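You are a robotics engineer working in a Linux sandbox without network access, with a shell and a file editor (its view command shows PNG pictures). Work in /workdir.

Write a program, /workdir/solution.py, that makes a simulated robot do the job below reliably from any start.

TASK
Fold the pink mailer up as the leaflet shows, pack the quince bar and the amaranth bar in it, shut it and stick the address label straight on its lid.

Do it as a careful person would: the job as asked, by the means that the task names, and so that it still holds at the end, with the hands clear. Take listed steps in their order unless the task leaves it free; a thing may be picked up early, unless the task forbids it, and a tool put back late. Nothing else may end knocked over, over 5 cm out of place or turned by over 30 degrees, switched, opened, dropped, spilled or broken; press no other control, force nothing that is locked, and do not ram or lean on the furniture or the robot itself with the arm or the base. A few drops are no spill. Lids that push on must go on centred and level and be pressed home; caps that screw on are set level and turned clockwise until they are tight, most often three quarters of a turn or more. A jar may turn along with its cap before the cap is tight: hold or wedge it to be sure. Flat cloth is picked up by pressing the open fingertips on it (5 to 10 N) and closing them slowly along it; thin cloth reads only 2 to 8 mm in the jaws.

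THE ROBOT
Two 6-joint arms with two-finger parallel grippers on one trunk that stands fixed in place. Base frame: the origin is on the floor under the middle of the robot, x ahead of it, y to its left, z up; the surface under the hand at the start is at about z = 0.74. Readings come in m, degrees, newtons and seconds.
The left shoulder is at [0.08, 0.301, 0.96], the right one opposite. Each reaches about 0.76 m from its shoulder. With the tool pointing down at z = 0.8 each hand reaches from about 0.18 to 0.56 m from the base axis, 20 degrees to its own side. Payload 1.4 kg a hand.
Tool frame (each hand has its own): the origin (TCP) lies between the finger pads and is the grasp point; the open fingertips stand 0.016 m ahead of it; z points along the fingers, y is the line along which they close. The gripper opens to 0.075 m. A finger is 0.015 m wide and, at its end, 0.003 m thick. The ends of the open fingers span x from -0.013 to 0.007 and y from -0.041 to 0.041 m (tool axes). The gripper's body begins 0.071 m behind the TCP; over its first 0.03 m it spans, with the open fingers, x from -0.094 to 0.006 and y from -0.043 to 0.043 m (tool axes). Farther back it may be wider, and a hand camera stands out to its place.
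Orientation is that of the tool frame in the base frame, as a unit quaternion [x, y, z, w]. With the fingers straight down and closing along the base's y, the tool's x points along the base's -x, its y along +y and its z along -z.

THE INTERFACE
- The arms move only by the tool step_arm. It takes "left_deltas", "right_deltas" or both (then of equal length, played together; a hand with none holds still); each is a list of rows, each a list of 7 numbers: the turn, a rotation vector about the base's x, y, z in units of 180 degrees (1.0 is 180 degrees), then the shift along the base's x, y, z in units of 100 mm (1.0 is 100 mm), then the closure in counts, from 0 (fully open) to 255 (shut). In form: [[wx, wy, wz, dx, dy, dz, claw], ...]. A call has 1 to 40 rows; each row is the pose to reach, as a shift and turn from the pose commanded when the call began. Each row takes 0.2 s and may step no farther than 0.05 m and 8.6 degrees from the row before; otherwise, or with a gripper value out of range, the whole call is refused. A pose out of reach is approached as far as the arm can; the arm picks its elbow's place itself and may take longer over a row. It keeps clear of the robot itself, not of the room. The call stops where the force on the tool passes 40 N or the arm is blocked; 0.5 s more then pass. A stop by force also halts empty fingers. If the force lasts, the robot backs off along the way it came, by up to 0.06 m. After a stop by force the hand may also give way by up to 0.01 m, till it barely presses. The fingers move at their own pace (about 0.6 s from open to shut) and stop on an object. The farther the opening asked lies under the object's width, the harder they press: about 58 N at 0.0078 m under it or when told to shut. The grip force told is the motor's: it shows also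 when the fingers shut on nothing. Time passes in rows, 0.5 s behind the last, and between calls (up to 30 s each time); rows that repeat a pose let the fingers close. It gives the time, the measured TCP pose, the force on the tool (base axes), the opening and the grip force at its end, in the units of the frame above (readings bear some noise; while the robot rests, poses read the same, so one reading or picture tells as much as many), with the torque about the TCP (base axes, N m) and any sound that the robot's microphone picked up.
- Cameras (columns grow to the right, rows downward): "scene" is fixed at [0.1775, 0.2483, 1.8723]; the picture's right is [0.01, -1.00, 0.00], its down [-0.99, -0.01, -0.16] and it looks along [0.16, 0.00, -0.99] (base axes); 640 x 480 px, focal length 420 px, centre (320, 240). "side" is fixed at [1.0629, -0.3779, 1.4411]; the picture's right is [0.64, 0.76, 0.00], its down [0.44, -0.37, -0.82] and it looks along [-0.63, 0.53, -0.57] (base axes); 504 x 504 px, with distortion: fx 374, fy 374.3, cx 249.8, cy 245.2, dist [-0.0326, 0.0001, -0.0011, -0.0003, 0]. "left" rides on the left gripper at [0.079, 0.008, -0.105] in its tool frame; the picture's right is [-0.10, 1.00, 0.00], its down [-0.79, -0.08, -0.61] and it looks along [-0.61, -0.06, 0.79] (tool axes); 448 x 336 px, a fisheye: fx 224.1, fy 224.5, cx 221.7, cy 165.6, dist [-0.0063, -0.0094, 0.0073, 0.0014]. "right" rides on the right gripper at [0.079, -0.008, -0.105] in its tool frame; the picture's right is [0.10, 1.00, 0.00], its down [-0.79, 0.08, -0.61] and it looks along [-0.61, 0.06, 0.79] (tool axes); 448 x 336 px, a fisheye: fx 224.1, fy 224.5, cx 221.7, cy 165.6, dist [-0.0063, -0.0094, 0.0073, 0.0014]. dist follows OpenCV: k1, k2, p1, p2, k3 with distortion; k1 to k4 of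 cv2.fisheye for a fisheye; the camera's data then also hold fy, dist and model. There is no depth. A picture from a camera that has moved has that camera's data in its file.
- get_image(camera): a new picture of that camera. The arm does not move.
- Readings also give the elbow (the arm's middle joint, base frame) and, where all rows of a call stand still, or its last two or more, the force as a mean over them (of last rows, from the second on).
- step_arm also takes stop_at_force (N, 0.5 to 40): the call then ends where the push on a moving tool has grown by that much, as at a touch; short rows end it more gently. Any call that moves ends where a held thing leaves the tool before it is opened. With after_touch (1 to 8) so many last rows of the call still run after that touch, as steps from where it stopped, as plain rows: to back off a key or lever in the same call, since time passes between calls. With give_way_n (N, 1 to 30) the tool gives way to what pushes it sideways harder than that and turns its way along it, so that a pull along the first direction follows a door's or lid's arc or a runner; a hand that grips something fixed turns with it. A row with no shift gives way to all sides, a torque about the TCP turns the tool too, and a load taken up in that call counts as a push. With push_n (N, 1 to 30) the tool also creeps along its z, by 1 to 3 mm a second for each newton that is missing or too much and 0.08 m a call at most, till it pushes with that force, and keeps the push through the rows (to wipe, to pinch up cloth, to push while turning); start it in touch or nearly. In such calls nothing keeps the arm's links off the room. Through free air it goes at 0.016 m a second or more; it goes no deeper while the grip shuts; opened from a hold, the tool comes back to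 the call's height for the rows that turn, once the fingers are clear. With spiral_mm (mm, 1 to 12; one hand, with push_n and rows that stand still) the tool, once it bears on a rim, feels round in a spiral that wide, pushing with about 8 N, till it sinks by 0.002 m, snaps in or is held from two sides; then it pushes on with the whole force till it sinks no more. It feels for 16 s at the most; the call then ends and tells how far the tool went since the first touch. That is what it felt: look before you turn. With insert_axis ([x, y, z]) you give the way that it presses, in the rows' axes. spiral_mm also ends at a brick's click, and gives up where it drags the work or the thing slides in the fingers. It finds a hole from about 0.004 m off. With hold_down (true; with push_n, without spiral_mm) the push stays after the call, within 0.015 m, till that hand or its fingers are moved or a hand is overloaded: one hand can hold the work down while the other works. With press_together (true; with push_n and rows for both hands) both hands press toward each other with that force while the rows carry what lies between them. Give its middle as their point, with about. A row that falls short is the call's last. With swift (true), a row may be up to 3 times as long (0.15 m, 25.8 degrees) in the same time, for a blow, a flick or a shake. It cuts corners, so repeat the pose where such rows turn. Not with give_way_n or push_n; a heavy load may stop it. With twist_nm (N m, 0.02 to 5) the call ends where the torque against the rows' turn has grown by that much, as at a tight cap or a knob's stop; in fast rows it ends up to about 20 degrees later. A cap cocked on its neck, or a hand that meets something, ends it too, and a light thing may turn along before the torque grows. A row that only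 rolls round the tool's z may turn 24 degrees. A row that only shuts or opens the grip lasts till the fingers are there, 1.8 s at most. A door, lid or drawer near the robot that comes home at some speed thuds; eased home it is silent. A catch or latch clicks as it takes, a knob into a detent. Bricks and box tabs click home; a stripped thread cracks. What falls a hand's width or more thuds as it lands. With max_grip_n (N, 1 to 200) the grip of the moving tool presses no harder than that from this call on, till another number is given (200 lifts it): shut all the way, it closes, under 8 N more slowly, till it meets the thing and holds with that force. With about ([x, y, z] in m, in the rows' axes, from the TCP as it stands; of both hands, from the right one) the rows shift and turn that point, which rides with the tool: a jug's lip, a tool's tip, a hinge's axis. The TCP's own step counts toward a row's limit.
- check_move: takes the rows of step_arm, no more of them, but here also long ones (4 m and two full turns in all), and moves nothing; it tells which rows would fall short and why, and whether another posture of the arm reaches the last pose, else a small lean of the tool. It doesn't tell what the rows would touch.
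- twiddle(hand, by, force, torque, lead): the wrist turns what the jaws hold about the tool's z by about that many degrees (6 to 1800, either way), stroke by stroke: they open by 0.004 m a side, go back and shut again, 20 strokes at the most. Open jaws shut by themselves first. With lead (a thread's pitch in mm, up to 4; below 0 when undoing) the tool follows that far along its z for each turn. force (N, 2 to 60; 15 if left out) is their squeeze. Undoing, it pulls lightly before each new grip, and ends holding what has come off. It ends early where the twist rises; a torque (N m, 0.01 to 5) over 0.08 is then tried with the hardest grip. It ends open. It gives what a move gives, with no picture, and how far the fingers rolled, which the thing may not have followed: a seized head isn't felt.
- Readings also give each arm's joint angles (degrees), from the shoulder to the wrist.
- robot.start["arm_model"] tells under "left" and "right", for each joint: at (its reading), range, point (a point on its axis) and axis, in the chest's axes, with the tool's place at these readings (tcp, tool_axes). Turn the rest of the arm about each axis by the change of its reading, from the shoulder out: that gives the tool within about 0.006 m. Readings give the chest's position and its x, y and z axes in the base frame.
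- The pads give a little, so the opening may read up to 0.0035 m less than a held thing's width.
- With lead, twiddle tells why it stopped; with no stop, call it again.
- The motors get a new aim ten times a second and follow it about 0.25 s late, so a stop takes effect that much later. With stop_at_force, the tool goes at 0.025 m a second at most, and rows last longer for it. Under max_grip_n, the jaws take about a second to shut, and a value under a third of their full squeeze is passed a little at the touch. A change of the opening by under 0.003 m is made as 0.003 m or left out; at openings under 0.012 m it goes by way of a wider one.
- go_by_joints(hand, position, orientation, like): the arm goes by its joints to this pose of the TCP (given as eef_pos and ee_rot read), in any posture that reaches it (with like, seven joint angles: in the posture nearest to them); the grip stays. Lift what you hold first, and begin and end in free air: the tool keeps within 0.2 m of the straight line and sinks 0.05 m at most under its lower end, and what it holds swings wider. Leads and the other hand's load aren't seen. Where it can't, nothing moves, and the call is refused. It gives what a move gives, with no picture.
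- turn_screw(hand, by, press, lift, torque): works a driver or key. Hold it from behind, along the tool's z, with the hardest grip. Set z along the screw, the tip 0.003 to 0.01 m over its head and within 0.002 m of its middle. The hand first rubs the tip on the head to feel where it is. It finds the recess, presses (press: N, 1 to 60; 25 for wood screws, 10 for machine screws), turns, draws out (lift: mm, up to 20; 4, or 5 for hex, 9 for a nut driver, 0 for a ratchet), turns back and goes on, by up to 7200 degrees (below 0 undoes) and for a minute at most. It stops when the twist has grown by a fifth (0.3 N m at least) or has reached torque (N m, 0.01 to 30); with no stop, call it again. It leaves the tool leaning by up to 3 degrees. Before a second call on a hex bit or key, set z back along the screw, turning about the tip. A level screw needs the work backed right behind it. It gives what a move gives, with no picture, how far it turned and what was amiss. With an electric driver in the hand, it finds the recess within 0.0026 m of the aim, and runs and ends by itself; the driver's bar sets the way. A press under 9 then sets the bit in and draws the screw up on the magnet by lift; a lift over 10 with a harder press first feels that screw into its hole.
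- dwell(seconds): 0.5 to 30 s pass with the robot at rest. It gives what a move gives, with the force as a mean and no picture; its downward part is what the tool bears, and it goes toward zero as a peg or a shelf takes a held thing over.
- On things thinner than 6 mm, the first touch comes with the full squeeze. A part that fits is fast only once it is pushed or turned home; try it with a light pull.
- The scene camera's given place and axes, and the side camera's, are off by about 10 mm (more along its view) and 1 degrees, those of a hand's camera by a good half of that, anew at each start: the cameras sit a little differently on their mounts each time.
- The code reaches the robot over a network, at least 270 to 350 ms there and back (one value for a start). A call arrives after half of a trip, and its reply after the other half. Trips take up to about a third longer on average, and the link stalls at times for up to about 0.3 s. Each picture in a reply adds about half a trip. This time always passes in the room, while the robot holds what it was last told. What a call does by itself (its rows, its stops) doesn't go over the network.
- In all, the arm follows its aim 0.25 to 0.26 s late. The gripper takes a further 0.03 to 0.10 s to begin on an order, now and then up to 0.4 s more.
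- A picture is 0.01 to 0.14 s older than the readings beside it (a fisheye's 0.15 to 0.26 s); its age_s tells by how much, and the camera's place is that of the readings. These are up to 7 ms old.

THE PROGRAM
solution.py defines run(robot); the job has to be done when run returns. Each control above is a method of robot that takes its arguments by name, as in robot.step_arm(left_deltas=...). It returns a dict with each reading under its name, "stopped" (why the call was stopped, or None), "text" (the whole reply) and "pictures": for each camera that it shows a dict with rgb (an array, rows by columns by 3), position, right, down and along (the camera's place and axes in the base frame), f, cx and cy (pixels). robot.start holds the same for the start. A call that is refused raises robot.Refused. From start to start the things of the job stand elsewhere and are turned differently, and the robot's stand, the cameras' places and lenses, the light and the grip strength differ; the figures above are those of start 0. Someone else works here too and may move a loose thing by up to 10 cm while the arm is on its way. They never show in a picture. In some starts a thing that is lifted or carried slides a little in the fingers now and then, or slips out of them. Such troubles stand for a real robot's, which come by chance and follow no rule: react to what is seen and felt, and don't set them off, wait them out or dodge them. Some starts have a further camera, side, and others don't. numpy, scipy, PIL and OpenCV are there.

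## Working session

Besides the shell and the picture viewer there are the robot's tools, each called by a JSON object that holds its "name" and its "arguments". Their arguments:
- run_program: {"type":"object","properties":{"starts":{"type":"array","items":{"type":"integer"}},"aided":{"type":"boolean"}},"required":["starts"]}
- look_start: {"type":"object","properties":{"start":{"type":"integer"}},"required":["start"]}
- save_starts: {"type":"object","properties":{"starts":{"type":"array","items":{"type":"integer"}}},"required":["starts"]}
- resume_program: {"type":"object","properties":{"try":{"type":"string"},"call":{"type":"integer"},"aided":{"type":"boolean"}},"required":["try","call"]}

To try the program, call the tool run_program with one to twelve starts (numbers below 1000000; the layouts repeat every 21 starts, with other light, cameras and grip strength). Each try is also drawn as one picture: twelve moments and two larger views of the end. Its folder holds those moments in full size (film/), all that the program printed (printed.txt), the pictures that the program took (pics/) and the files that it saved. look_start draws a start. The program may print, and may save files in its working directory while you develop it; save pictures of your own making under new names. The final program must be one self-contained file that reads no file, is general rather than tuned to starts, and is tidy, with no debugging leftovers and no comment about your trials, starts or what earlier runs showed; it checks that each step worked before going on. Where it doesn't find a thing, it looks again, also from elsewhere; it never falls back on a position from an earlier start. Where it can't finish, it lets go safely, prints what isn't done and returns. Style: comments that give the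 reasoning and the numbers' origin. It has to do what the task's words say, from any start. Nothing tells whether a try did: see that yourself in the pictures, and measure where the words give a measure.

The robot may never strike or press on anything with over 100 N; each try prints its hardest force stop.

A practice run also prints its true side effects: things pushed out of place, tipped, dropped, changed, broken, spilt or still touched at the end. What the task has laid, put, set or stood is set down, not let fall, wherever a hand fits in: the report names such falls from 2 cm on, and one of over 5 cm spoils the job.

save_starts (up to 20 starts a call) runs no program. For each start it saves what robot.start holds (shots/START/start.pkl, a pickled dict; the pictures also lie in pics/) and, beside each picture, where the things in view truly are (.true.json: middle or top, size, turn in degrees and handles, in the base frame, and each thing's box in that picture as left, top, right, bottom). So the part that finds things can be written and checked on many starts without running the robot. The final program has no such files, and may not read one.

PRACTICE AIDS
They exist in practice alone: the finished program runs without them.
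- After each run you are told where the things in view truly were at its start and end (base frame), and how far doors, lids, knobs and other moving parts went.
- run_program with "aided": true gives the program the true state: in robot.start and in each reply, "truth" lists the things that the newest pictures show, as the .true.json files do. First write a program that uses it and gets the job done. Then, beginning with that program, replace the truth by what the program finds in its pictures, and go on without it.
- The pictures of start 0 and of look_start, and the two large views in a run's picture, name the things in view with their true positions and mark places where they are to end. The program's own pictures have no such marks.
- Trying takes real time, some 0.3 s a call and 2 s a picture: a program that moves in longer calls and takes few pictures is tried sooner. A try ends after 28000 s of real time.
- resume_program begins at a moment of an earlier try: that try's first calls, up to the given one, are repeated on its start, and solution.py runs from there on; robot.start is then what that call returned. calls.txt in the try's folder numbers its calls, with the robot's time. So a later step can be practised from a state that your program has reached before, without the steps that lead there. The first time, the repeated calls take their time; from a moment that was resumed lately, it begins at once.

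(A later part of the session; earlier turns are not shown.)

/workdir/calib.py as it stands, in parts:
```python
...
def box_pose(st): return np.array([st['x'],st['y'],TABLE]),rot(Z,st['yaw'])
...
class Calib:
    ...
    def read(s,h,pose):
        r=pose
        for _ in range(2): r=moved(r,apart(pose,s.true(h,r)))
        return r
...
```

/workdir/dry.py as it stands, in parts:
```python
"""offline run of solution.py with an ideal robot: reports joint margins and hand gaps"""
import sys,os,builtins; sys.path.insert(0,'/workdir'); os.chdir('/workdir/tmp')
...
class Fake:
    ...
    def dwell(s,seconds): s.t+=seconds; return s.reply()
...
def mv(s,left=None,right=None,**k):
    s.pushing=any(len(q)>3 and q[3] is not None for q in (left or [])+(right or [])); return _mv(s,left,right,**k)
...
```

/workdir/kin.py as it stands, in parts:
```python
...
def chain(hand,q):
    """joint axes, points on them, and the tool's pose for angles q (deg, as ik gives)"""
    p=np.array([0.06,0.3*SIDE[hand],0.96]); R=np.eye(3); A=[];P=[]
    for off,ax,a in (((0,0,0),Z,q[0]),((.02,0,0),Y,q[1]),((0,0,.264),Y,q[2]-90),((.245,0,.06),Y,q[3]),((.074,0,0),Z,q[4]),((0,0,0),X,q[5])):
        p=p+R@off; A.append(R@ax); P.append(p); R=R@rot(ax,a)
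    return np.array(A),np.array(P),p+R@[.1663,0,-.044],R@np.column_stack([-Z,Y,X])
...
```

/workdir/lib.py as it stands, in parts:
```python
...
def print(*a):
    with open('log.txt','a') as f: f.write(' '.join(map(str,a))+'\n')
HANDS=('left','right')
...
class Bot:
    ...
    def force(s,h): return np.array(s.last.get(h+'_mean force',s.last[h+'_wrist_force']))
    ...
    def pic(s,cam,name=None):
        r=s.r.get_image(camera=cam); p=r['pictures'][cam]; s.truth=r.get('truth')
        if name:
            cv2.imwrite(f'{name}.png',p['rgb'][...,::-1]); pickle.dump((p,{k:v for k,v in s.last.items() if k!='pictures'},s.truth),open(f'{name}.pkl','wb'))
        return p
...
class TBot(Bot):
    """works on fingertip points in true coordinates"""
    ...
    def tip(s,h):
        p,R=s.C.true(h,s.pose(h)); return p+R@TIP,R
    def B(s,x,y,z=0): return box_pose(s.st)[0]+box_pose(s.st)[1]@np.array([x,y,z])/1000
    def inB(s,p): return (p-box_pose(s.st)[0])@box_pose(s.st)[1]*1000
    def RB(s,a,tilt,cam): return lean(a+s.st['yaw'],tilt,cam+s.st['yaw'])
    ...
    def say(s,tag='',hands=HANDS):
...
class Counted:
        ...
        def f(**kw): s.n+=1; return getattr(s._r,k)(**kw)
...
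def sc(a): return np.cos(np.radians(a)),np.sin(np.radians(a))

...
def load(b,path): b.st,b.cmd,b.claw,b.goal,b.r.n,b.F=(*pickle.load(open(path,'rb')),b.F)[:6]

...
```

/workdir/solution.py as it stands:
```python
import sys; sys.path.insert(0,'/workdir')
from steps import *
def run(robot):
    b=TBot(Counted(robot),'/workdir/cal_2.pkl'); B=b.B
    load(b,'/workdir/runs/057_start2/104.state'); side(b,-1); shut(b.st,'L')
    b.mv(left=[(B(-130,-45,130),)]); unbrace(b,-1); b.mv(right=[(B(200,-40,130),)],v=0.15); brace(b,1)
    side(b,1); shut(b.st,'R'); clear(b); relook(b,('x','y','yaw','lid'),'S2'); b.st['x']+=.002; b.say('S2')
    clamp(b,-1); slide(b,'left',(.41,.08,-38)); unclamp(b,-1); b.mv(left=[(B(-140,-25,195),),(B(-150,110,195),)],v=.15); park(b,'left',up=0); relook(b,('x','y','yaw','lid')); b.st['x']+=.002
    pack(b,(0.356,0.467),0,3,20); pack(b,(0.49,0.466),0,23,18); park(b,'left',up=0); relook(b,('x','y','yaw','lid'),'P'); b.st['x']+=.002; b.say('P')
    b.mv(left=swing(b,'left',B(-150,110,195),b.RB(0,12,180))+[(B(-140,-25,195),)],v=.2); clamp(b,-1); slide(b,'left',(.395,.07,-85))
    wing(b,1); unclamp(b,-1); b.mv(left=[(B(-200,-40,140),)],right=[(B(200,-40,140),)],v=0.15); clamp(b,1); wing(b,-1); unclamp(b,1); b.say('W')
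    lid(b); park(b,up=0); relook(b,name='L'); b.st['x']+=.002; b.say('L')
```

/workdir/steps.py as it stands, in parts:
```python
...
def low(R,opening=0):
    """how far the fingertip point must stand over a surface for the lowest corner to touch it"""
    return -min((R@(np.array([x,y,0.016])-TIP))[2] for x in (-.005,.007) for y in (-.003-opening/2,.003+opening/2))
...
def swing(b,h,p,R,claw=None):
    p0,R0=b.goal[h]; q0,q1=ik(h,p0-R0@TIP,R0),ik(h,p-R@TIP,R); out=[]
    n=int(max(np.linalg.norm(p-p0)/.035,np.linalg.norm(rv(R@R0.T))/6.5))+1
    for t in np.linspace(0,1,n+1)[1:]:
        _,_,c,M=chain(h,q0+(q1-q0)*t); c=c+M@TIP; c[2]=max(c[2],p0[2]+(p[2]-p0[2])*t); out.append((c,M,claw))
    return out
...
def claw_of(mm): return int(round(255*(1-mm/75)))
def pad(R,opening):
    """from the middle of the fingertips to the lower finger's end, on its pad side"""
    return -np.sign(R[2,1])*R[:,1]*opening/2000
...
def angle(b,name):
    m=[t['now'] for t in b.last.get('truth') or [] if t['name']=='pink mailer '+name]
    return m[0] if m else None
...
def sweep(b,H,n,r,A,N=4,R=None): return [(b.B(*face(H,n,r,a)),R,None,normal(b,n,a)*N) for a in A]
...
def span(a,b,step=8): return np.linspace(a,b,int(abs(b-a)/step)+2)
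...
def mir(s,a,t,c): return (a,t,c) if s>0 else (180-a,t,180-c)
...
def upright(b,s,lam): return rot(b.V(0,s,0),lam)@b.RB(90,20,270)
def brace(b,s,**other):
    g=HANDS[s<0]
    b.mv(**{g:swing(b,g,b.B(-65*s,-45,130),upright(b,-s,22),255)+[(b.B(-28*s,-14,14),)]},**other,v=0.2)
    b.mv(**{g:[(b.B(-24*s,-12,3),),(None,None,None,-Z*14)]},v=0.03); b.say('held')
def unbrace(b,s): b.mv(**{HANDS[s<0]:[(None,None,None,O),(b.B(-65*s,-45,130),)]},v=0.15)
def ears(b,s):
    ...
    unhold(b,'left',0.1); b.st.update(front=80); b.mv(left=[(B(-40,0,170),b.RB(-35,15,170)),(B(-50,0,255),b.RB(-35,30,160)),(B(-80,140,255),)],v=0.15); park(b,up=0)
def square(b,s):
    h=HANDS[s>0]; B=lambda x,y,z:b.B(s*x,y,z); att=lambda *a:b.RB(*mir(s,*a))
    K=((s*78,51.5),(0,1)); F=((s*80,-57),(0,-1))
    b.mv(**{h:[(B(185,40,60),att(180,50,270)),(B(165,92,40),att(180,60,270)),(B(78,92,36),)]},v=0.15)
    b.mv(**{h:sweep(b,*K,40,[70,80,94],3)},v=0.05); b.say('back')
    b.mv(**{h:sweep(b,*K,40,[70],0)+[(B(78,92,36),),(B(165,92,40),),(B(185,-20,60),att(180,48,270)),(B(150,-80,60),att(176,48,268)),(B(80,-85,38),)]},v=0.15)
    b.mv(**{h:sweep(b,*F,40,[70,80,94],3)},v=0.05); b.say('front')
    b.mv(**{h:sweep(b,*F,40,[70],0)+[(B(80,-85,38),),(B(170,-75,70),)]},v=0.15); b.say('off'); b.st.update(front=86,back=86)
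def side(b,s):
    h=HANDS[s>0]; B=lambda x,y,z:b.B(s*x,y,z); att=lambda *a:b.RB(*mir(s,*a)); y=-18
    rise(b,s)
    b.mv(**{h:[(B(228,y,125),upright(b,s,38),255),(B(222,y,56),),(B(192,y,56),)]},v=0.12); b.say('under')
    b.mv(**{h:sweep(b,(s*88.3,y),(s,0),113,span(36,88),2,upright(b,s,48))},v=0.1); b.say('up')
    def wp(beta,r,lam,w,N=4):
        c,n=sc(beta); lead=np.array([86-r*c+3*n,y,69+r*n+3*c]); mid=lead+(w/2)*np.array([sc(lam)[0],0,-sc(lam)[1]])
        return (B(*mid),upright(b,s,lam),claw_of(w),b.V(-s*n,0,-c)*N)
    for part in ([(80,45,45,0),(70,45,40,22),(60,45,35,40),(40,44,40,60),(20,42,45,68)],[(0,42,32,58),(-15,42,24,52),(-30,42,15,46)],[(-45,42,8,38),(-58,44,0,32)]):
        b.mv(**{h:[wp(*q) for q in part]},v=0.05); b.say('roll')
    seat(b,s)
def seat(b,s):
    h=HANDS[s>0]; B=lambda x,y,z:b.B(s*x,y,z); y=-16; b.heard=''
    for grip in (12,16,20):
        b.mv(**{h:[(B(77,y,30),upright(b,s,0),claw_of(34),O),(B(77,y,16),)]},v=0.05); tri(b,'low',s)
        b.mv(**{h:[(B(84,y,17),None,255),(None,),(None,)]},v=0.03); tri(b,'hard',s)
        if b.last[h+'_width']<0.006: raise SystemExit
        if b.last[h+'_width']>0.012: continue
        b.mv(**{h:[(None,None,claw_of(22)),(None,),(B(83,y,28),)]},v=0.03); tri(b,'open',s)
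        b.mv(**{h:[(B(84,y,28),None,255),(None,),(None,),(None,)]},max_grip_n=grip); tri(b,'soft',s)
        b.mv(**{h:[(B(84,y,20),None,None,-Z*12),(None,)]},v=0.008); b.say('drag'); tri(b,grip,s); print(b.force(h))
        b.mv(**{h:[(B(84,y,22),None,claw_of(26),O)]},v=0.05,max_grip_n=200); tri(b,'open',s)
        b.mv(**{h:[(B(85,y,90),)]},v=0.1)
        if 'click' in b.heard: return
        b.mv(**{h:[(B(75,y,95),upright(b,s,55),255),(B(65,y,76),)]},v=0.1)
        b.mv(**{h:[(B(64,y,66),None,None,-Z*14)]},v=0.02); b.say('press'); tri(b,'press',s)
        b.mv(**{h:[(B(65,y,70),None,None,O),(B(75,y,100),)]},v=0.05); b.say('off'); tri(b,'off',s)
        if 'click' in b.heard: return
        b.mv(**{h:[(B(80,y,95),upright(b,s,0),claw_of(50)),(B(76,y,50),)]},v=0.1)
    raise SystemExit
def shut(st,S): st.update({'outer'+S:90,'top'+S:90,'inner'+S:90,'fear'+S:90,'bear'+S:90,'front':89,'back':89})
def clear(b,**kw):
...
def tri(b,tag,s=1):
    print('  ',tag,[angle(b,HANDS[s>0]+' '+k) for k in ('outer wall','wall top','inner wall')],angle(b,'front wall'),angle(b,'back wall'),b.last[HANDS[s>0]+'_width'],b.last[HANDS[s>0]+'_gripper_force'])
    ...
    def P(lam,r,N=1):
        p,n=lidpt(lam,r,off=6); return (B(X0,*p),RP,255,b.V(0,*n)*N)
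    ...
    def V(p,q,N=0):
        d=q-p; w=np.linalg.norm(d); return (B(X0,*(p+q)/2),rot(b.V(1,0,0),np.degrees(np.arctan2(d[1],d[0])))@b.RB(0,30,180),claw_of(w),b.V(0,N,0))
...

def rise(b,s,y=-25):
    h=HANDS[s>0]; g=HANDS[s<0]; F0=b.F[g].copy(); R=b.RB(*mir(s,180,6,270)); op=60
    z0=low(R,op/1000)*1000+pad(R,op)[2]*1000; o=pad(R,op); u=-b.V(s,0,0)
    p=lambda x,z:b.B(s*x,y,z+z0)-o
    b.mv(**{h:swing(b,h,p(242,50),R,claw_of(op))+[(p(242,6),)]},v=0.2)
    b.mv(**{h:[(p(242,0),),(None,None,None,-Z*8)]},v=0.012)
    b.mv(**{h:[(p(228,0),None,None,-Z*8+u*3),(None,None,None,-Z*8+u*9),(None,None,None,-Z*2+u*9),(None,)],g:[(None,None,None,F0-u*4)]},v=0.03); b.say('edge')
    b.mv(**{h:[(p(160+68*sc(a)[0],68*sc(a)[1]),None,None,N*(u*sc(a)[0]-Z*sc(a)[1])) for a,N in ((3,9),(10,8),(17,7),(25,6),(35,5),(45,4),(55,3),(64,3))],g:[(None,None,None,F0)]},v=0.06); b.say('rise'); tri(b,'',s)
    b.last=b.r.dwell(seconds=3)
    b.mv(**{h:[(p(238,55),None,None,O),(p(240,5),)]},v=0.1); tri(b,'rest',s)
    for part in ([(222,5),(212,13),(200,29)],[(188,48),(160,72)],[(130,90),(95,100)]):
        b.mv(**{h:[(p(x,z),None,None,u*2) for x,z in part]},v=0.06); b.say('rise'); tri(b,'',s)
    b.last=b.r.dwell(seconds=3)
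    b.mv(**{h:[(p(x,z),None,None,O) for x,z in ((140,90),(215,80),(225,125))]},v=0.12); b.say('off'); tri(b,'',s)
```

{"name": "resume_program", "arguments": {"try": "057_start2", "call": 104, "aided": true}}

```text
start 2: the program ran to its end; ended at 385 s after 31 calls; force stops 0; side effects: dulces box is still touched; dulces box left front ear is still touched; dulces box left inner is still touched; picture: runs/060_start2/film.png
truly, at the start (base frame, m): pink mailer middle [0.375, -0.019, 0.741], turned -68.0 degrees; quince bar middle [0.354, 0.323, 0.75], turned 17.0 degrees; pink mailer inside top [0.378, -0.018, 0.743], turned -68.0 degrees; amaranth bar middle [0.543, 0.259, 0.749], turned -116.0 degrees; address label middle [0.458, -0.297, 0.815], turned -123.0 degrees; pink mailer front wall middle [0.296, -0.051, 0.741], turned to 0.0 degrees (shut 90.0, open 0.0); pink mailer right front ear middle [0.337, -0.15, 0.741], turned to -0.0 degrees (shut 90.0, open 0.0); pink mailer left inner wall middle [0.301, 0.163, 0.741], turned to -0.0 degrees (shut 90.0, open 0.0); pink mailer left wall top middle [0.315, 0.129, 0.741], turned to -0.0 degrees (shut 90.0, open 0.0); pink mailer right outer wall middle [0.421, -0.133, 0.741], turned to -0.0 degrees (shut 90.0, open 0.0); pink mailer left outer wall middle [0.329, 0.094, 0.741], turned to -0.0 degrees (shut 90.0, open 0.0); pink mailer right wall top middle [0.435, -0.167, 0.741], turned to -0.0 degrees (shut 90.0, open 0.0); pink mailer left back ear middle [0.412, 0.112, 0.741], turned to 0.0 degrees (shut 90.0, open 0.0); pink mailer left front ear middle [0.256, 0.049, 0.741], turned to -0.0 degrees (shut 90.0, open 0.0); pink mailer right inner wall middle [0.448, -0.201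, 0.741], turned to -0.0 degrees (shut 90.0, open 0.0); pink mailer right back ear middle [0.493, -0.088, 0.741], turned to 0.0 degrees (shut 90.0, open 0.0)
truly, at the end (base frame, m): pink mailer middle [0.391, 0.102, 0.741], turned -91.0 degrees; quince bar middle [0.356, 0.467, 0.75], turned 0.0 degrees; pink mailer inside top [0.395, 0.102, 0.743], turned -91.0 degrees; amaranth bar middle [0.49, 0.466, 0.749], turned -180.0 degrees; address label middle [0.458, -0.297, 0.815], turned -123.0 degrees; pink mailer left front ear middle [0.362, 0.199, 0.773], turned to 59.0 degrees (shut 90.0, open 0.0); pink mailer left inner wall middle [0.393, 0.238, 0.768], turned to 92.9 degrees (shut 90.0, open 0.0); pink mailer left outer wall middle [0.393, 0.225, 0.741], turned to -0.2 degrees (shut 90.0, open 0.0); pink mailer front wall middle [0.341, 0.103, 0.775], turned to 92.7 degrees (shut 90.0, open 0.0); pink mailer right front ear middle [0.362, 0.016, 0.773], turned to 85.6 degrees (shut 90.0, open 0.0); pink mailer left back ear middle [0.425, 0.193, 0.775], turned to 73.0 degrees (shut 90.0, open 0.0); pink mailer left wall top middle [0.394, 0.261, 0.744], turned to 45.4 degrees (shut 90.0, open 0.0); pink mailer right back ear middle [0.421, 0.019, 0.775], turned to 96.4 degrees (shut 90.0, open 0.0); pink mailer back wall middle [0.445, 0.101, 0.776], turned to 86.3 degrees (shut 90.0, open 0.0); pink mailer right outer wall middle [0.389, -0.02, 0.742], turned to 0.1 degrees (shut 90.0, open 0.0); pink mailer left lid wing middle [0.454, 0.203, 0.858], turned to -0.8 degrees (shut 90.0, open 0.0)
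truly, parts that move: pink mailer front wall turns from 90 (shut) to 0 (open) degrees: 0 at the start, 0 to 92.7 on the way, 92.7 at the end; pink mailer right front ear turns from 90 (shut) to 0 (open) degrees: -0 at the start, -0 to 85.6 on the way, 85.6 at the end; pink mailer left inner wall turns from 90 (shut) to 0 (open) degrees: -0 at the start, -0 to 122.6 on the way, 92.9 at the end; pink mailer left wall top turns from 90 (shut) to 0 (open) degrees: -0 at the start, -0 to 70.1 on the way, 45.4 at the end; pink mailer right outer wall turns from 90 (shut) to 0 (open) degrees: -0 at the start, -0 to 0.1 on the way, 0.1 at the end; pink mailer left outer wall turns from 90 (shut) to 0 (open) degrees: -0 at the start, -0.2 to 90.4 on the way, -0.2 at the end; pink mailer right wall top turns from 90 (shut) to 0 (open) degrees: -0 at the start, -0 to 0.1 on the way, 0.1 at the end; pink mailer left back ear turns from 90 (shut) to 0 (open) degrees: 0 at the start, 0 to 104 on the way, 73 at the end
```

```bash
cd /workdir; cat $(ls -d runs/* | tail -1)/log.txt | cut -c1-220
```

```text
#107 edge l -195,-24,2 r 27,-15,4 front=88 Rfear=86 Rbear=96 back=74 Lfear=91 Lbear=91 
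#108 rise l -166,-25,61 e-6,0,-3 r 30,-16,2 e6,-4,-1 Linner=20 Lwall top=36 
    [0.5, 36.3, 20.2] 87.7 74.0 0.0605 0.7
   rest [0.0, 15.8, 5.9] 87.7 74.0 0.0601 0.1
#111 rise l -172,-27,31 r 30,-16,2 e6,-4,-1 Linner=16 Lwall top=33 
    [0.0, 33.2, 16.5] 87.7 74.0 0.0605 1.1
#112 rise l -128,-27,75 r 30,-16,2 e6,-4,-1 Lwall top=43 Louter=22 
    [21.7, 43.3, 18.9] 87.7 74.0 0.0603 0.2
#113 rise l -62,-27,103 r 30,-16,2 e6,-4,-1 Lwall top=47 Louter=62 
    [62.3, 47.3, 17.6] 87.7 74.0 0.0601 0.6
#115 off l -195,-26,128 r 30,-16,2 e6,-4,-1 Linner=8 Lwall top=24 
    [None, 24.0, 8.3] 87.7 74.0 0.0601 0.1
#116 under l -191,-18,55 r 30,-16,2 e6,-4,-1 Louter=32 
#117 up l -92,-20,115 r 30,-16,2 e6,-4,-1 Linner=12 Lwall top=36 Louter=67 
#118 roll l -69,-21,61 r 30,-16,2 e6,-4,-1 Lwall top=56 Linner=19 Louter=89 
#119 roll l -73,-22,41 r 30,-16,2 e6,-4,-1 Lwall top=70 Linner=59 
#120 roll l -79,-22,32 r 29,-16,2 e5,-4,-1 Linner=90 Lwall top=65 
   low [88.9, 60.4, 95.1] 87.7 74.1 0.0349 0.3
   hard [90.3, 59.4, 120.2] 87.7 74.3 0.0085 38.8
   open [89.9, 45.8, 117.6] 87.6 74.5 0.0225 0.2
   soft [90.3, 49.8, 122.6] 87.6 74.6 0.0137 9.8
#125 drag l -83,-19,15 e1,-3,-5 r 29,-15,2 e5,-3,-1 Linner=122 Lwall top=54 
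   12 [90.4, 53.7, 122.3] 87.6 74.8 0.0117 7.6
[ 1.1 -1.2  8.3]
   open [90.0, 44.9, 118.0] 87.6 74.9 0.0259 0.8
#129 press l -60,-17,70 r 29,-15,2 e5,-3,-1 Linner=83 Lwall top=34 Louter=56 Lbear=104 
   press [55.9, 33.7, 82.7] 87.6 75.2 0.0 44.6
#130 off l -73,-17,100 r 29,-15,2 e5,-3,-1 Linner=72 Louter=52 Lbear=91 
   off [51.5, 33.9, 72.5] 87.6 75.1 0.0 45.6
   low [-0.1, 52.2, 86.1] 92.7 86.3 0.036 10.2
   hard [-0.2, 53.0, 85.4] 92.7 86.3 0.0347 54.0
   low [-0.1, 45.9, 92.5] 92.7 86.3 0.0356 11.9
   hard [-0.2, 45.4, 92.9] 92.7 86.3 0.0346 51.9
```

```bash
cd /workdir; grep -h -E "back|low|hard|soft|drag|press|click" runs/043_start2/log.txt | cut -c1-170 | head -32; grep -h -E "back=|over" runs/035_start2/log.txt | cut -c1-150 | tail -8
```

```text
#73 held l -168,-92,100 r 42,-16,2 e6,-4,-1 front=87 Rfear=-13 back=74 Rbear=-13 Lfear=-13 
#79 bearL l -57,46,29 r 42,-16,2 e6,-4,-1 Lbear=162 back=62 
#90 bearR l -36,-17,2 e0,-5,-1 r 58,48,33 e3,5,5 Rbear=155 back=55 
#92 off r 149,26,65 Rbear=91 back=64 
#94 back l -36,-17,2 e0,-5,-1 r 81,56,42 back=87 
   low [89.0, 97.7, 57.6] 87.4 86.4 0.0326 0.6
   hard [89.8, 75.9, 104.4] 87.3 86.2 0.0085 57.2
   soft [89.7, 80.3, 100.1] 87.9 87.1 0.009 22.0
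#113 drag l -35,-16,2 r 89,-20,20 e5,-4,0 Rinner=98 Rwall top=83 
   low [89.1, 98.2, 58.6] 88.6 None 0.0326 0.6
   hard [90.0, 71.1, 109.1] 88.6 None 0.0085 54.2
   soft [90.0, 70.6, 109.5] 88.6 None 0.0088 23.1
#136 drag l -86,-20,21 r 42,-16,0 e6,-4,-3 Linner=99 Lwall top=82 Lbear=90 heard:click box off 2,7 yaw -2 tilt 0
#47 over 12 153 l -1,6,29 r -44,-38,2 e-4,-6,-3 back=146 lid=-3 Lbear=-25 Rbear=-25 
#49 off l 9,159,79 r -44,-38,2 e-4,-6,-3 back=86 Lbear=-13 
#52 held l -29,23,0 r 41,-152,16 back=74 lid=-0 Rbear=-13 
#54 over 6 140 l -28,23,1 r 33,-18,35 front=136 Louter=0 
#55 over 8 146 l -28,23,1 r 33,-16,31 front=140 Rfear=-8 Lfear=-8 
#56 over 12 150 l -28,23,1 r 33,-14,29 front=144 Rfear=-18 Lfear=-18 
#57 over 16 153 l -28,23,1 r 32,-13,27 front=146 Rfear=-25 Lfear=-25 
#63 look x=396 y=29 yaw=-6 front=88 back=74 lid=-1 150 0.28 T ([0.399, 0.029], -6.0, 0)
```

```bash
cd /workdir; python - <<'E'
s=open('steps.py').read()
a=s.index("def square(b,s):"); e=s.index("def shut(st,S)")
s=s[:a]+'''def square(b,s):
    h=HANDS[s>0]; B=lambda x,y,z:b.B(s*x,y,z); att=lambda *a:b.RB(*mir(s,*a))
    K=((s*78,51.5),(0,1)); F=((s*80,-57),(0,-1))
    b.mv(**{h:[(B(185,40,75),att(180,48,270)),(B(165,84,40),att(180,60,270)),(B(130,84,26),),(B(78,84,25),)]},v=0.15)
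    b.mv(**{h:sweep(b,*K,28,[65,80,94],4)},v=0.05); b.say('back')
    b.mv(**{h:[(B(78,72,25),None,None,O),(B(130,76,26),),(B(165,84,40),),(B(185,-20,75),att(180,48,268)),(B(150,-85,60),att(176,48,268)),(B(80,-85,38),)]},v=0.15)
    b.mv(**{h:sweep(b,*F,40,[70,80,94],3)},v=0.05); b.say('front')
    b.mv(**{h:sweep(b,*F,40,[70],0)+[(B(80,-85,38),),(B(170,-85,75),)]},v=0.15); b.say('off'); b.st.update(front=86,back=86)
def side(b,s):
    h=HANDS[s>0]; B=lambda x,y,z:b.B(s*x,y,z); y=-18
    rise(b,s)
    b.mv(**{h:[(B(228,y,125),upright(b,s,38),255),(B(222,y,56),),(B(192,y,56),)]},v=0.12); b.say('under')
    b.mv(**{h:sweep(b,(s*88.3,y),(s,0),113,span(36,88),2,upright(b,s,48))},v=0.1); b.say('up')
    def wp(beta,r,lam,w,N=4,out=0,up=0):
        c,n=sc(beta); lead=np.array([86-r*c+3*n+out,y,69+r*n+3*c+up]); mid=lead+(w/2)*np.array([sc(lam)[0],0,-sc(lam)[1]])
        return (B(*mid),upright(b,s,lam),claw_of(w),b.V(-s*n,0,-c)*N)
    b.mv(**{h:[wp(*q) for q in [(80,45,45,0),(70,45,40,22),(60,45,35,40),(40,44,40,60),(20,42,45,68)]]},v=0.05); b.say('roll')
    for attempt in range(3):
        if attempt:
            b.mv(**{h:[(B(170,-30,110),)]},v=0.12); square(b,s)
            b.mv(**{h:[wp(20,42,45,68,0,100,25),wp(20,42,45,68,0,75,10),wp(20,42,45,68,0,30,10),wp(20,42,45,68)]},v=0.06); b.say('again')
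        for part in ([(0,42,32,58),(-15,42,24,52),(-30,42,15,46)],[(-45,42,8,38),(-58,44,0,32)]):
            b.mv(**{h:[wp(*q) for q in part]},v=0.05); b.say('roll')
        if seat(b,s): return
    raise SystemExit
def seat(b,s):
    h=HANDS[s>0]; B=lambda x,y,z:b.B(s*x,y,z); y=-16; b.heard=''
    b.mv(**{h:[(B(77,y,30),upright(b,s,0),claw_of(34),O),(B(77,y,16),)]},v=0.05); tri(b,'low',s)
    for grip in (12,18):
        b.mv(**{h:[(B(84,y,17),None,255),(None,),(None,)]},v=0.03,max_grip_n=200); tri(b,'hard',s)
        if not 0.006<b.last[h+'_width']<0.012: break
        b.mv(**{h:[(None,None,claw_of(22)),(None,),(B(83,y,28),)]},v=0.03)
        b.mv(**{h:[(B(84,y,28),None,255),(None,),(None,),(None,)]},max_grip_n=grip); tri(b,'soft',s)
        b.mv(**{h:[(B(84,y,20),None,None,-Z*12),(None,)]},v=0.008); b.say('drag'); tri(b,grip,s)
        b.mv(**{h:[(B(84,y,22),None,claw_of(22),O)]},v=0.05,max_grip_n=200); tri(b,'open '+b.heard,s)
        if 'click' in b.heard: break
    b.mv(**{h:[(None,None,claw_of(28),O),(B(85,y,90),)]},v=0.1,max_grip_n=200)
    return 'click' in b.heard
'''+s[e:]
open('steps.py','w').write(s)
s=open('solution.py').read()
s=s.replace("104.state'); ","99.state'); b.st.update(bearL=88,back=68); square(b,-1); ")
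open('solution.py','w').write(s)
E
python dry.py | cut -c1-200 | head -8
```

```text
  near {'left': (1, 'wingL', 8, 9)} | back | front | off | edge | rise | rise | rise
  hands 26 mm at row 6/7 | rise | off | under | up | roll | roll | roll
  near {'left': (-1, 'tuck', 3, 4)}
  near {'left': (-1, 'tuck', 2, 5)}
  near {'left': (-1, 'tuck', 0, 5)} | drag
  near {'left': (0, 'tuck', 8, 9)} | held | edge | rise | rise | rise | rise | off | under | up | roll | roll
  hands 29 mm at row 1/2 | roll
  hands 22 mm at row 3/4
```

{"name": "resume_program", "arguments": {"try": "057_start2", "call": 99, "aided": true}}

```text
start 2: the program ran to its end; ended at 416 s after 48 calls; force stops 0; side effects: dulces box is still touched; picture: runs/061_start2/film.png
truly, at the start (base frame, m): pink mailer middle [0.375, -0.019, 0.741], turned -68.0 degrees; quince bar middle [0.354, 0.323, 0.75], turned 17.0 degrees; pink mailer inside top [0.378, -0.018, 0.743], turned -68.0 degrees; amaranth bar middle [0.543, 0.259, 0.749], turned -116.0 degrees; address label middle [0.458, -0.297, 0.815], turned -123.0 degrees; pink mailer front wall middle [0.296, -0.051, 0.741], turned to 0.0 degrees (shut 90.0, open 0.0); pink mailer right front ear middle [0.337, -0.15, 0.741], turned to -0.0 degrees (shut 90.0, open 0.0); pink mailer left inner wall middle [0.301, 0.163, 0.741], turned to -0.0 degrees (shut 90.0, open 0.0); pink mailer left wall top middle [0.315, 0.129, 0.741], turned to -0.0 degrees (shut 90.0, open 0.0); pink mailer right outer wall middle [0.421, -0.133, 0.741], turned to -0.0 degrees (shut 90.0, open 0.0); pink mailer left outer wall middle [0.329, 0.094, 0.741], turned to -0.0 degrees (shut 90.0, open 0.0); pink mailer right wall top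 middle [0.435, -0.167, 0.741], turned to -0.0 degrees (shut 90.0, open 0.0); pink mailer left back ear middle [0.412, 0.112, 0.741], turned to 0.0 degrees (shut 90.0, open 0.0); pink mailer left front ear middle [0.256, 0.049, 0.741], turned to -0.0 degrees (shut 90.0, open 0.0); pink mailer right inner wall middle [0.448, -0.201, 0.741], turned to -0.0 degrees (shut 90.0, open 0.0); pink mailer right back ear middle [0.493, -0.088, 0.741], turned to 0.0 degrees (shut 90.0, open 0.0)
truly, at the end (base frame, m): pink mailer middle [0.395, 0.101, 0.741], turned -94.0 degrees; quince bar middle [0.356, 0.467, 0.75], turned 0.0 degrees; pink mailer inside top [0.399, 0.101, 0.743], turned -94.0 degrees; amaranth bar middle [0.49, 0.466, 0.749], turned -180.0 degrees; address label middle [0.458, -0.297, 0.815], turned -123.0 degrees; pink mailer front wall middle [0.342, 0.105, 0.775], turned to 87.4 degrees (shut 90.0, open 0.0); pink mailer right front ear middle [0.36, 0.017, 0.775], turned to 85.5 degrees (shut 90.0, open 0.0); pink mailer left front ear middle [0.371, 0.189, 0.775], turned to 87.1 degrees (shut 90.0, open 0.0); pink mailer back wall middle [0.45, 0.098, 0.776], turned to 85.2 degrees (shut 90.0, open 0.0); pink mailer left lid wing middle [0.458, 0.199, 0.859], turned to 13.8 degrees (shut 90.0, open 0.0); pink mailer left back ear middle [0.432, 0.184, 0.776], turned to 90.5 degrees (shut 90.0, open 0.0); pink mailer right outer wall middle [0.388, -0.021, 0.741], turned to 0.0 degrees (shut 90.0, open 0.0); pink mailer left outer wall middle [0.403, 0.224, 0.742], turned to 0.1 degrees (shut 90.0, open 0.0); pink mailer lid middle [0.458, 0.097, 0.859], turned to -1.1 degrees (shut 90.0, open 0.0); pink mailer right wall top middle [0.385, -0.058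, 0.742], turned to 0.1 degrees (shut 90.0, open 0.0); pink mailer left wall top middle [0.406, 0.261, 0.742], turned to 0.4 degrees (shut 90.0, open 0.0)
truly, parts that move: pink mailer front wall turns from 90 (shut) to 0 (open) degrees: 0 at the start, 0 to 92.7 on the way, 87.4 at the end; pink mailer right front ear turns from 90 (shut) to 0 (open) degrees: -0 at the start, -13.2 to 146.7 on the way, 85.5 at the end; pink mailer left inner wall turns from 90 (shut) to 0 (open) degrees: -0 at the start, -0.2 to -0 on the way, -0.2 at the end; pink mailer left wall top turns from 90 (shut) to 0 (open) degrees: -0 at the start, -0 to 0.4 on the way, 0.4 at the end; pink mailer right outer wall turns from 90 (shut) to 0 (open) degrees: -0 at the start, -0 to 0.3 on the way, 0 at the end; pink mailer left outer wall turns from 90 (shut) to 0 (open) degrees: -0 at the start, -0 to 0.1 on the way, 0.1 at the end; pink mailer right wall top turns from 90 (shut) to 0 (open) degrees: -0 at the start, -0 to 0.1 on the way, 0.1 at the end; pink mailer left back ear turns from 90 (shut) to 0 (open) degrees: 0 at the start, -12.9 to 154.6 on the way, 90.5 at the end
```

```bash
cd /workdir; cat $(ls -d runs/* | tail -1)/log.txt | cut -c1-200 | head -12
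```

```text
#101 back l -77,53,27 r 29,-17,2 e5,-5,-1 Lbear=91 front=70 Rfear=86 Rbear=96 back=87 Lfear=91 
#103 front l -82,-61,40 r 29,-16,2 e5,-4,-1 front=93 
#104 off l -168,-85,76 r 29,-16,2 e5,-4,-1 front=88 
#107 edge l -196,-24,2 r 27,-15,4 
#108 rise l -165,-26,60 e-5,-1,-5 r 32,-12,2 e8,0,-1 back=80 box off 6,10 yaw -5 tilt 0
    [0.1, 0.3, -0.2] 87.5 79.5 0.0599 0.0
   rest [0.1, 0.3, -0.2] 87.5 77.1 0.0601 0.0
#111 rise l -164,-26,31 e7,-1,-1 r 32,-12,2 e8,0,-1 box off 6,10 yaw -5 tilt 0
    [0.1, 0.3, -0.2] 87.5 77.1 0.0601 0.1
#112 rise l -124,-26,75 e7,-1,0 r 32,-12,2 e8,0,-1 Lwing=14 box off 6,10 yaw -5 tilt 0
    [0.1, 0.3, -0.2] 87.5 77.1 0.0601 0.1
#113 rise l -57,-24,103 e8,1,0 r 32,-12,2 e8,0,-1 box off 6,10 yaw -5 tilt 0
```

```bash
cd /workdir; python - <<'E'
s=open('steps.py').read()
a=s.index("def rise(b,s,y=-25):")
s=s[:a]+'''def padpt(b,s,x,z,F=None,y=-20):
    R=b.RB(*mir(s,180,6,270)); o=pad(R,60); z0=low(R,.06)*1000+o[2]*1000
    return (b.B(s*x,y,z+z0)-o,R,claw_of(60),None if F is None else b.V(-s*F[0],0,-F[1]))
def crease(b):
    both=lambda f,**k:b.mv(left=f(-1),right=f(1),**k); P=lambda *a:padpt(b,*a)
    both(lambda s:swing(b,HANDS[s>0],*P(s,240,90)[:3])+[P(s,240,6)],v=0.2)
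    both(lambda s:[P(s,240,0),P(s,240,0,(0,5))],v=0.012)
    both(lambda s:[P(s,228,0,(3,5)),P(s,228,0,(7,5)),P(s,228,0,(7,2)),(None,)],v=0.03); b.say('edge')
    both(lambda s:[P(s,160+68*sc(a)[0],68*sc(a)[1],N*np.array(sc(a))) for a,N in ((3,7),(10,7),(17,6),(25,5),(35,4),(45,4),(55,3),(64,3))],v=0.06); b.say('rise'); tri(b,'',-1); tri(b,'',1)
    b.last=b.r.dwell(seconds=5)
    both(lambda s:[P(s,238,55,(0,0))],v=0.1); tri(b,'rest',-1); tri(b,'rest',1)
def rise(b,s):
    h=HANDS[s>0]; P=lambda *a:padpt(b,s,*a)
    b.mv(**{h:[P(240,70),P(240,5)]},v=0.15)
    b.mv(**{h:[P(x,z,(2,0)) for x,z in [(222,5),(212,13),(200,29),(188,48),(160,72),(130,90),(95,100)]]},v=0.06); b.say('rise'); tri(b,'',s)
    b.last=b.r.dwell(seconds=3)
    b.mv(**{h:[P(x,z,(0,0)) for x,z in ((140,90),(215,80),(225,125))]},v=0.12)
'''
s=s.replace("(None,None,None,-Z*14)]},v=0.03); b.say('held')\ndef unbrace","(None,None,None,-Z*17)]},v=0.03); b.say('held')\ndef unbrace")
open('steps.py','w').write(s)
s=open('solution.py').read()
s=s.replace("load(b,'/workdir/runs/057_start2/99.state'); b.st.update(bearL=88,back=68); square(b,-1); ","load(b,'/workdir/runs/061_start2/104.state'); b.st.update(front=86,back=86); unbrace(b,-1); b.mv(right=[(B(200,-40,130),)],v=.15); crease(b); b.mv(right=[(B(200,-40,130),)],v=.15); brace(b,-1); ")
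open('solution.py','w').write(s)
E
python dry.py | cut -c1-200 | head -4
```

```text
- edge | rise | held
  hands 28 mm at row 18/19 | rise | under | up | roll | roll | roll
  near {'left': (-1, 'tuck', 3, 4)}
  near {'left': (-1, 'tuck', 2, 5)}
```

{"name": "resume_program", "arguments": {"try": "061_start2", "call": 104, "aided": true}}

```text
start 2: the program ran to its end; ended at 329 s after 6 calls; force stops 0; side effects: dulces box right dust is still touched; dulces box left dust is still touched; picture: runs/062_start2/film.png
truly, at the start (base frame, m): pink mailer middle [0.375, -0.019, 0.741], turned -68.0 degrees; quince bar middle [0.354, 0.323, 0.75], turned 17.0 degrees; pink mailer inside top [0.378, -0.018, 0.743], turned -68.0 degrees; amaranth bar middle [0.543, 0.259, 0.749], turned -116.0 degrees; address label middle [0.458, -0.297, 0.815], turned -123.0 degrees; pink mailer front wall middle [0.296, -0.051, 0.741], turned to 0.0 degrees (shut 90.0, open 0.0); pink mailer right front ear middle [0.337, -0.15, 0.741], turned to -0.0 degrees (shut 90.0, open 0.0); pink mailer left inner wall middle [0.301, 0.163, 0.741], turned to -0.0 degrees (shut 90.0, open 0.0); pink mailer left wall top middle [0.315, 0.129, 0.741], turned to -0.0 degrees (shut 90.0, open 0.0); pink mailer right outer wall middle [0.421, -0.133, 0.741], turned to -0.0 degrees (shut 90.0, open 0.0); pink mailer left outer wall middle [0.329, 0.094, 0.741], turned to -0.0 degrees (shut 90.0, open 0.0); pink mailer right wall top middle [0.435, -0.167, 0.741], turned to -0.0 degrees (shut 90.0, open 0.0); pink mailer left back ear middle [0.412, 0.112, 0.741], turned to 0.0 degrees (shut 90.0, open 0.0); pink mailer left front ear middle [0.256, 0.049, 0.741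], turned to -0.0 degrees (shut 90.0, open 0.0); pink mailer right inner wall middle [0.448, -0.201, 0.741], turned to -0.0 degrees (shut 90.0, open 0.0); pink mailer right back ear middle [0.493, -0.088, 0.741], turned to 0.0 degrees (shut 90.0, open 0.0)
truly, at the end (base frame, m): pink mailer middle [0.429, 0.081, 0.748], turned -82.0 degrees; quince bar middle [0.356, 0.467, 0.75], turned 0.0 degrees; pink mailer inside top [0.433, 0.082, 0.75], turned -82.0 degrees; amaranth bar middle [0.49, 0.466, 0.749], turned -180.0 degrees; address label middle [0.458, -0.297, 0.815], turned -123.0 degrees; pink mailer left inner wall middle [0.401, 0.276, 0.749], turned to -0.6 degrees (shut 90.0, open 0.0); pink mailer left wall top middle [0.406, 0.24, 0.749], turned to -0.1 degrees (shut 90.0, open 0.0); pink mailer right front ear middle [0.41, -0.009, 0.778], turned to 85.6 degrees (shut 90.0, open 0.0); pink mailer left outer wall middle [0.411, 0.203, 0.749], turned to -0.3 degrees (shut 90.0, open 0.0); pink mailer right outer wall middle [0.447, -0.04, 0.746], turned to 0.2 degrees (shut 90.0, open 0.0); pink mailer right wall top middle [0.453, -0.077, 0.746], turned to -0.2 degrees (shut 90.0, open 0.0); pink mailer left front ear middle [0.385, 0.16, 0.78], turned to 91.2 degrees (shut 90.0, open 0.0); pink mailer right inner wall middle [0.458, -0.113, 0.745], turned to -0.0 degrees (shut 90.0, open 0.0); pink mailer left back ear middle [0.449, 0.169, 0.788], turned to 90.7 degrees (shut 90.0, open 0.0); pink mailer right back ear middle [0.474, 0.004, 0.785], turned to 96.4 degrees (shut 90.0, open 0.0); pink mailer left lid wing middle [0.47, 0.188, 0.871], turned to 20.5 degrees (shut 90.0, open 0.0)
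truly, parts that move: pink mailer front wall turns from 90 (shut) to 0 (open) degrees: 0 at the start, 0 to 92.7 on the way, 87.7 at the end; pink mailer right front ear turns from 90 (shut) to 0 (open) degrees: -0 at the start, -0 to 85.6 on the way, 85.6 at the end; pink mailer left inner wall turns from 90 (shut) to 0 (open) degrees: -0 at the start, -0.6 to -0 on the way, -0.6 at the end; pink mailer left wall top turns from 90 (shut) to 0 (open) degrees: -0 at the start, -0.1 to -0 on the way, -0.1 at the end; pink mailer right outer wall turns from 90 (shut) to 0 (open) degrees: -0 at the start, -0 to 0.2 on the way, 0.2 at the end; pink mailer left outer wall turns from 90 (shut) to 0 (open) degrees: -0 at the start, -0.3 to -0 on the way, -0.3 at the end; pink mailer right wall top turns from 90 (shut) to 0 (open) degrees: -0 at the start, -0.2 to 0.1 on the way, -0.2 at the end; pink mailer left back ear turns from 90 (shut) to 0 (open) degrees: 0 at the start, 0 to 90.8 on the way, 90.7 at the end
```

```bash
cd /workdir; cat $(ls -d runs/* | tail -1)/log.txt | cut -c1-200 | head -12; ls runs/062_start2/film | tail -4
```

```text
#109 edge l -198,-21,2 r 194,-17,5 Rfear=86 Lfear=91 Lbear=91 Rbear=96 box off -0,5 yaw 0 tilt 0
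#110 rise l -163,-21,61 r 170,-23,65 e11,-3,0 Lwing=24 box off 18,41 yaw 6 tilt 4
08_317s.png
09_329s.png
10_329s.png
11_329s.png
```

```bash
cd /workdir; cp solution.py tmp/chain.py; cat > solution.py <<'E'
import sys; sys.path.insert(0,'/workdir')
from steps import *
def run(robot):
    b=TBot(Counted(robot),'/workdir/cal_2.pkl'); B=b.B
    load(b,'/workdir/runs/061_start2/107.state'); s=-1; b.guard=False
    for a,N in ((1,9),(3,9),(6,9),(10,8),(17,7),(25,6),(35,5)):
        b.mv(left=[padpt(b,s,160+68*sc(a)[0],68*sc(a)[1],N*np.array(sc(a)),-25)],right=[(None,None,None,-Z*14)],v=0.06)
        T=b.last['truth']; m=[t for t in T if t['name']=='pink mailer'][0]
        print(a,b.inB(b.tip('left')[0]).round(),b.inB(b.tip('right')[0]).round(),b.inB(np.array(m['centre'])).round(),m['yaw'],m['tilt'],[angle(b,'left '+k) for k in ('outer wall','wall top','inner wall')],(b.force('left')@box_pose(b.st)[1]).round(),(b.force('right')@box_pose(b.st)[1]).round())
        if a in (3,17): b.pic('left',f'l{a}')
E
```

```text
(no output)
```

{"name": "resume_program", "arguments": {"try": "061_start2", "call": 107, "aided": true}}

```text
start 2: the program ran to its end; ended at 331 s after 9 calls; force stops 0; side effects: dulces box is still touched; dulces box left inner is still touched; picture: runs/063_start2/film.png
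truly, at the start (base frame, m): pink mailer middle [0.375, -0.019, 0.741], turned -68.0 degrees; quince bar middle [0.354, 0.323, 0.75], turned 17.0 degrees; pink mailer inside top [0.378, -0.018, 0.743], turned -68.0 degrees; amaranth bar middle [0.543, 0.259, 0.749], turned -116.0 degrees; address label middle [0.458, -0.297, 0.815], turned -123.0 degrees; pink mailer front wall middle [0.296, -0.051, 0.741], turned to 0.0 degrees (shut 90.0, open 0.0); pink mailer right front ear middle [0.337, -0.15, 0.741], turned to -0.0 degrees (shut 90.0, open 0.0); pink mailer left inner wall middle [0.301, 0.163, 0.741], turned to -0.0 degrees (shut 90.0, open 0.0); pink mailer left wall top middle [0.315, 0.129, 0.741], turned to -0.0 degrees (shut 90.0, open 0.0); pink mailer right outer wall middle [0.421, -0.133, 0.741], turned to -0.0 degrees (shut 90.0, open 0.0); pink mailer left outer wall middle [0.329, 0.094, 0.741], turned to -0.0 degrees (shut 90.0, open 0.0); pink mailer right wall top middle [0.435, -0.167, 0.741], turned to -0.0 degrees (shut 90.0, open 0.0); pink mailer left back ear middle [0.412, 0.112, 0.741], turned to 0.0 degrees (shut 90.0, open 0.0); pink mailer left front ear middle [0.256, 0.049, 0.741], turned to -0.0 degrees (shut 90.0, open 0.0); pink mailer right inner wall middle [0.448, -0.201, 0.741], turned to -0.0 degrees (shut 90.0, open 0.0); pink mailer right back ear middle [0.493, -0.088, 0.741], turned to 0.0 degrees (shut 90.0, open 0.0)
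truly, at the end (base frame, m): pink mailer middle [0.39, 0.103, 0.741], turned -90.0 degrees; quince bar middle [0.356, 0.467, 0.75], turned 0.0 degrees; pink mailer inside top [0.394, 0.103, 0.743], turned -90.0 degrees; amaranth bar middle [0.49, 0.466, 0.749], turned -180.0 degrees; address label middle [0.458, -0.297, 0.815], turned -123.0 degrees; pink mailer left inner wall middle [0.389, 0.295, 0.763], turned to 11.9 degrees (shut 90.0, open 0.0); pink mailer front wall middle [0.337, 0.102, 0.775], turned to 87.7 degrees (shut 90.0, open 0.0); pink mailer right front ear middle [0.36, 0.016, 0.775], turned to 85.6 degrees (shut 90.0, open 0.0); pink mailer left wall top middle [0.389, 0.262, 0.747], turned to 12.2 degrees (shut 90.0, open 0.0); pink mailer right back ear middle [0.421, 0.02, 0.776], turned to 96.5 degrees (shut 90.0, open 0.0); pink mailer back wall middle [0.444, 0.103, 0.776], turned to 86.0 degrees (shut 90.0, open 0.0); pink mailer left outer wall middle [0.389, 0.225, 0.744], turned to 3.6 degrees (shut 90.0, open 0.0); pink mailer right outer wall middle [0.39, -0.02, 0.742], turned to 0.1 degrees (shut 90.0, open 0.0); pink mailer left front ear middle [0.36, 0.187, 0.775], turned to 91.2 degrees (shut 90.0, open 0.0); pink mailer left back ear middle [0.421, 0.187, 0.776], turned to 90.7 degrees (shut 90.0, open 0.0); pink mailer right wall top middle [0.391, -0.057, 0.742], turned to 0.1 degrees (shut 90.0, open 0.0)
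truly, parts that move: pink mailer front wall turns from 90 (shut) to 0 (open) degrees: 0 at the start, 0 to 87.7 on the way, 87.7 at the end; pink mailer right front ear turns from 90 (shut) to 0 (open) degrees: -0 at the start, -0 to 85.6 on the way, 85.6 at the end; pink mailer left inner wall turns from 90 (shut) to 0 (open) degrees: -0 at the start, -0 to 11.9 on the way, 11.9 at the end; pink mailer left wall top turns from 90 (shut) to 0 (open) degrees: -0 at the start, -0 to 12.2 on the way, 12.2 at the end; pink mailer right outer wall turns from 90 (shut) to 0 (open) degrees: -0 at the start, -0 to 0.1 on the way, 0.1 at the end; pink mailer left outer wall turns from 90 (shut) to 0 (open) degrees: -0 at the start, -0 to 3.6 on the way, 3.6 at the end; pink mailer right wall top turns from 90 (shut) to 0 (open) degrees: -0 at the start, -0 to 0.1 on the way, 0.1 at the end; pink mailer left back ear turns from 90 (shut) to 0 (open) degrees: 0 at the start, 0 to 90.7 on the way, 90.7 at the end
```

```bash
cd /workdir; d=$(ls -d runs/* | tail -1); cat $d/log.txt | cut -c1-200 | head -12; python -c "
import cv2,numpy as np
cv2.imwrite('tmp/a.png',np.hstack([cv2.imread('$d/l3.png'),cv2.imread('$d/l17.png')]))"
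```

```text
1 [-196.  -24.    3.] [ 29. -16.   2.] [1. 3. 1.] -90.0 0 [0.5, -0.0, -0.0] [-8. -1.  0.] [ 2. -1. 22.]
3 [-196.  -25.    5.] [ 29. -16.   2.] [1. 3. 1.] -90.0 0 [1.1, -0.0, -0.0] [-9. -1. -0.] [ 3. -0. 22.]
6 [-196.  -24.    8.] [ 29. -16.   2.] [1. 3. 1.] -90.0 0 [2.2, -0.0, -0.0] [-9.  2. -3.] [ 3. -0. 24.]
10 [-196.  -25.   13.] [ 29. -16.   2.] [1. 3. 1.] -90.0 0 [2.4, 2.0, 1.8] [-6. -1.  0.] [ 2. -1. 22.]
17 [-195.  -24.   19.] [ 29. -16.   2.] [1. 3. 1.] -90.0 0 [2.6, 4.6, 4.4] [-6.  1. -1.] [ 2. -1. 23.]
25 [-193.  -25.   29.] [ 29. -16.   2.] [1. 3. 1.] -90.0 0 [2.8, 8.5, 8.2] [-5.  1. -0.] [ 3. -0. 22.]
35 [-189.  -25.   39.] [ 29. -16.   2.] [1. 3. 1.] -90.0 0 [3.6, 12.2, 11.9] [-5.  1. -1.] [ 3. -1. 22.]
```

View /workdir/tmp/a.png

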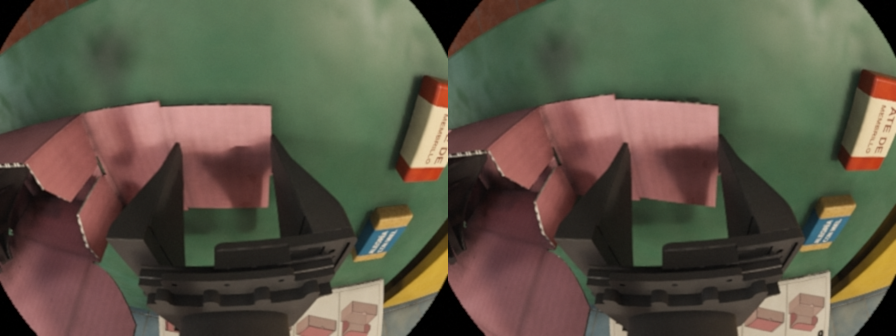

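```bash
cd /workdir; python - <<'E'
s=open('steps.py').read()
a=s.index("def crease(b):"); e=s.index("def rise(b,s):")
s=s[:a]+'''def crease(b,s):
    h=HANDS[s>0]; g=HANDS[s<0]; F0=b.F[g].copy(); P=lambda *a:padpt(b,s,*a)
    b.mv(**{h:swing(b,h,*P(240,90)[:3])+[P(240,6)]},v=0.2)
    b.mv(**{h:[P(240,0),P(240,0,(0,5))]},v=0.012)
    b.mv(**{h:[P(228,0,(3,5)),P(228,0,(6,5)),P(228,0,(6,2)),(None,)],g:[(None,None,None,F0+b.V(3*s,0,0))]},v=0.03); b.say('edge')
    b.mv(**{h:[P(160+68*sc(a)[0],68*sc(a)[1],N*np.array(sc(a))) for a,N in ((3,6),(10,6),(17,5),(25,4),(35,4),(45,3),(55,3),(64,3))]},v=0.05); b.say('rise'); tri(b,'',s)
    b.last=b.r.dwell(seconds=4)
    b.mv(**{h:[P(238,55,(0,0))],g:[(None,None,None,F0)]},v=0.1); tri(b,'rest',s)
'''+s[e:]
s=s.replace("def padpt(b,s,x,z,F=None,y=-20)","def padpt(b,s,x,z,F=None,y=-25)").replace("    rise(b,s)\n","    crease(b,s); rise(b,s)\n").replace("[P(240,70),P(240,5)]","[P(240,5)]")
open('steps.py','w').write(s)
s=open('tmp/chain.py').read()
s=s.replace("unbrace(b,-1); b.mv(right=[(B(200,-40,130),)],v=.15); crease(b); b.mv(right=[(B(200,-40,130),)],v=.15); brace(b,-1); ","b.mv(right=[(None,None,None,-Z*17)]); ")
open('solution.py','w').write(s)
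E
python dry.py | cut -c1-200 | head -1
```

```text
- edge | rise
```

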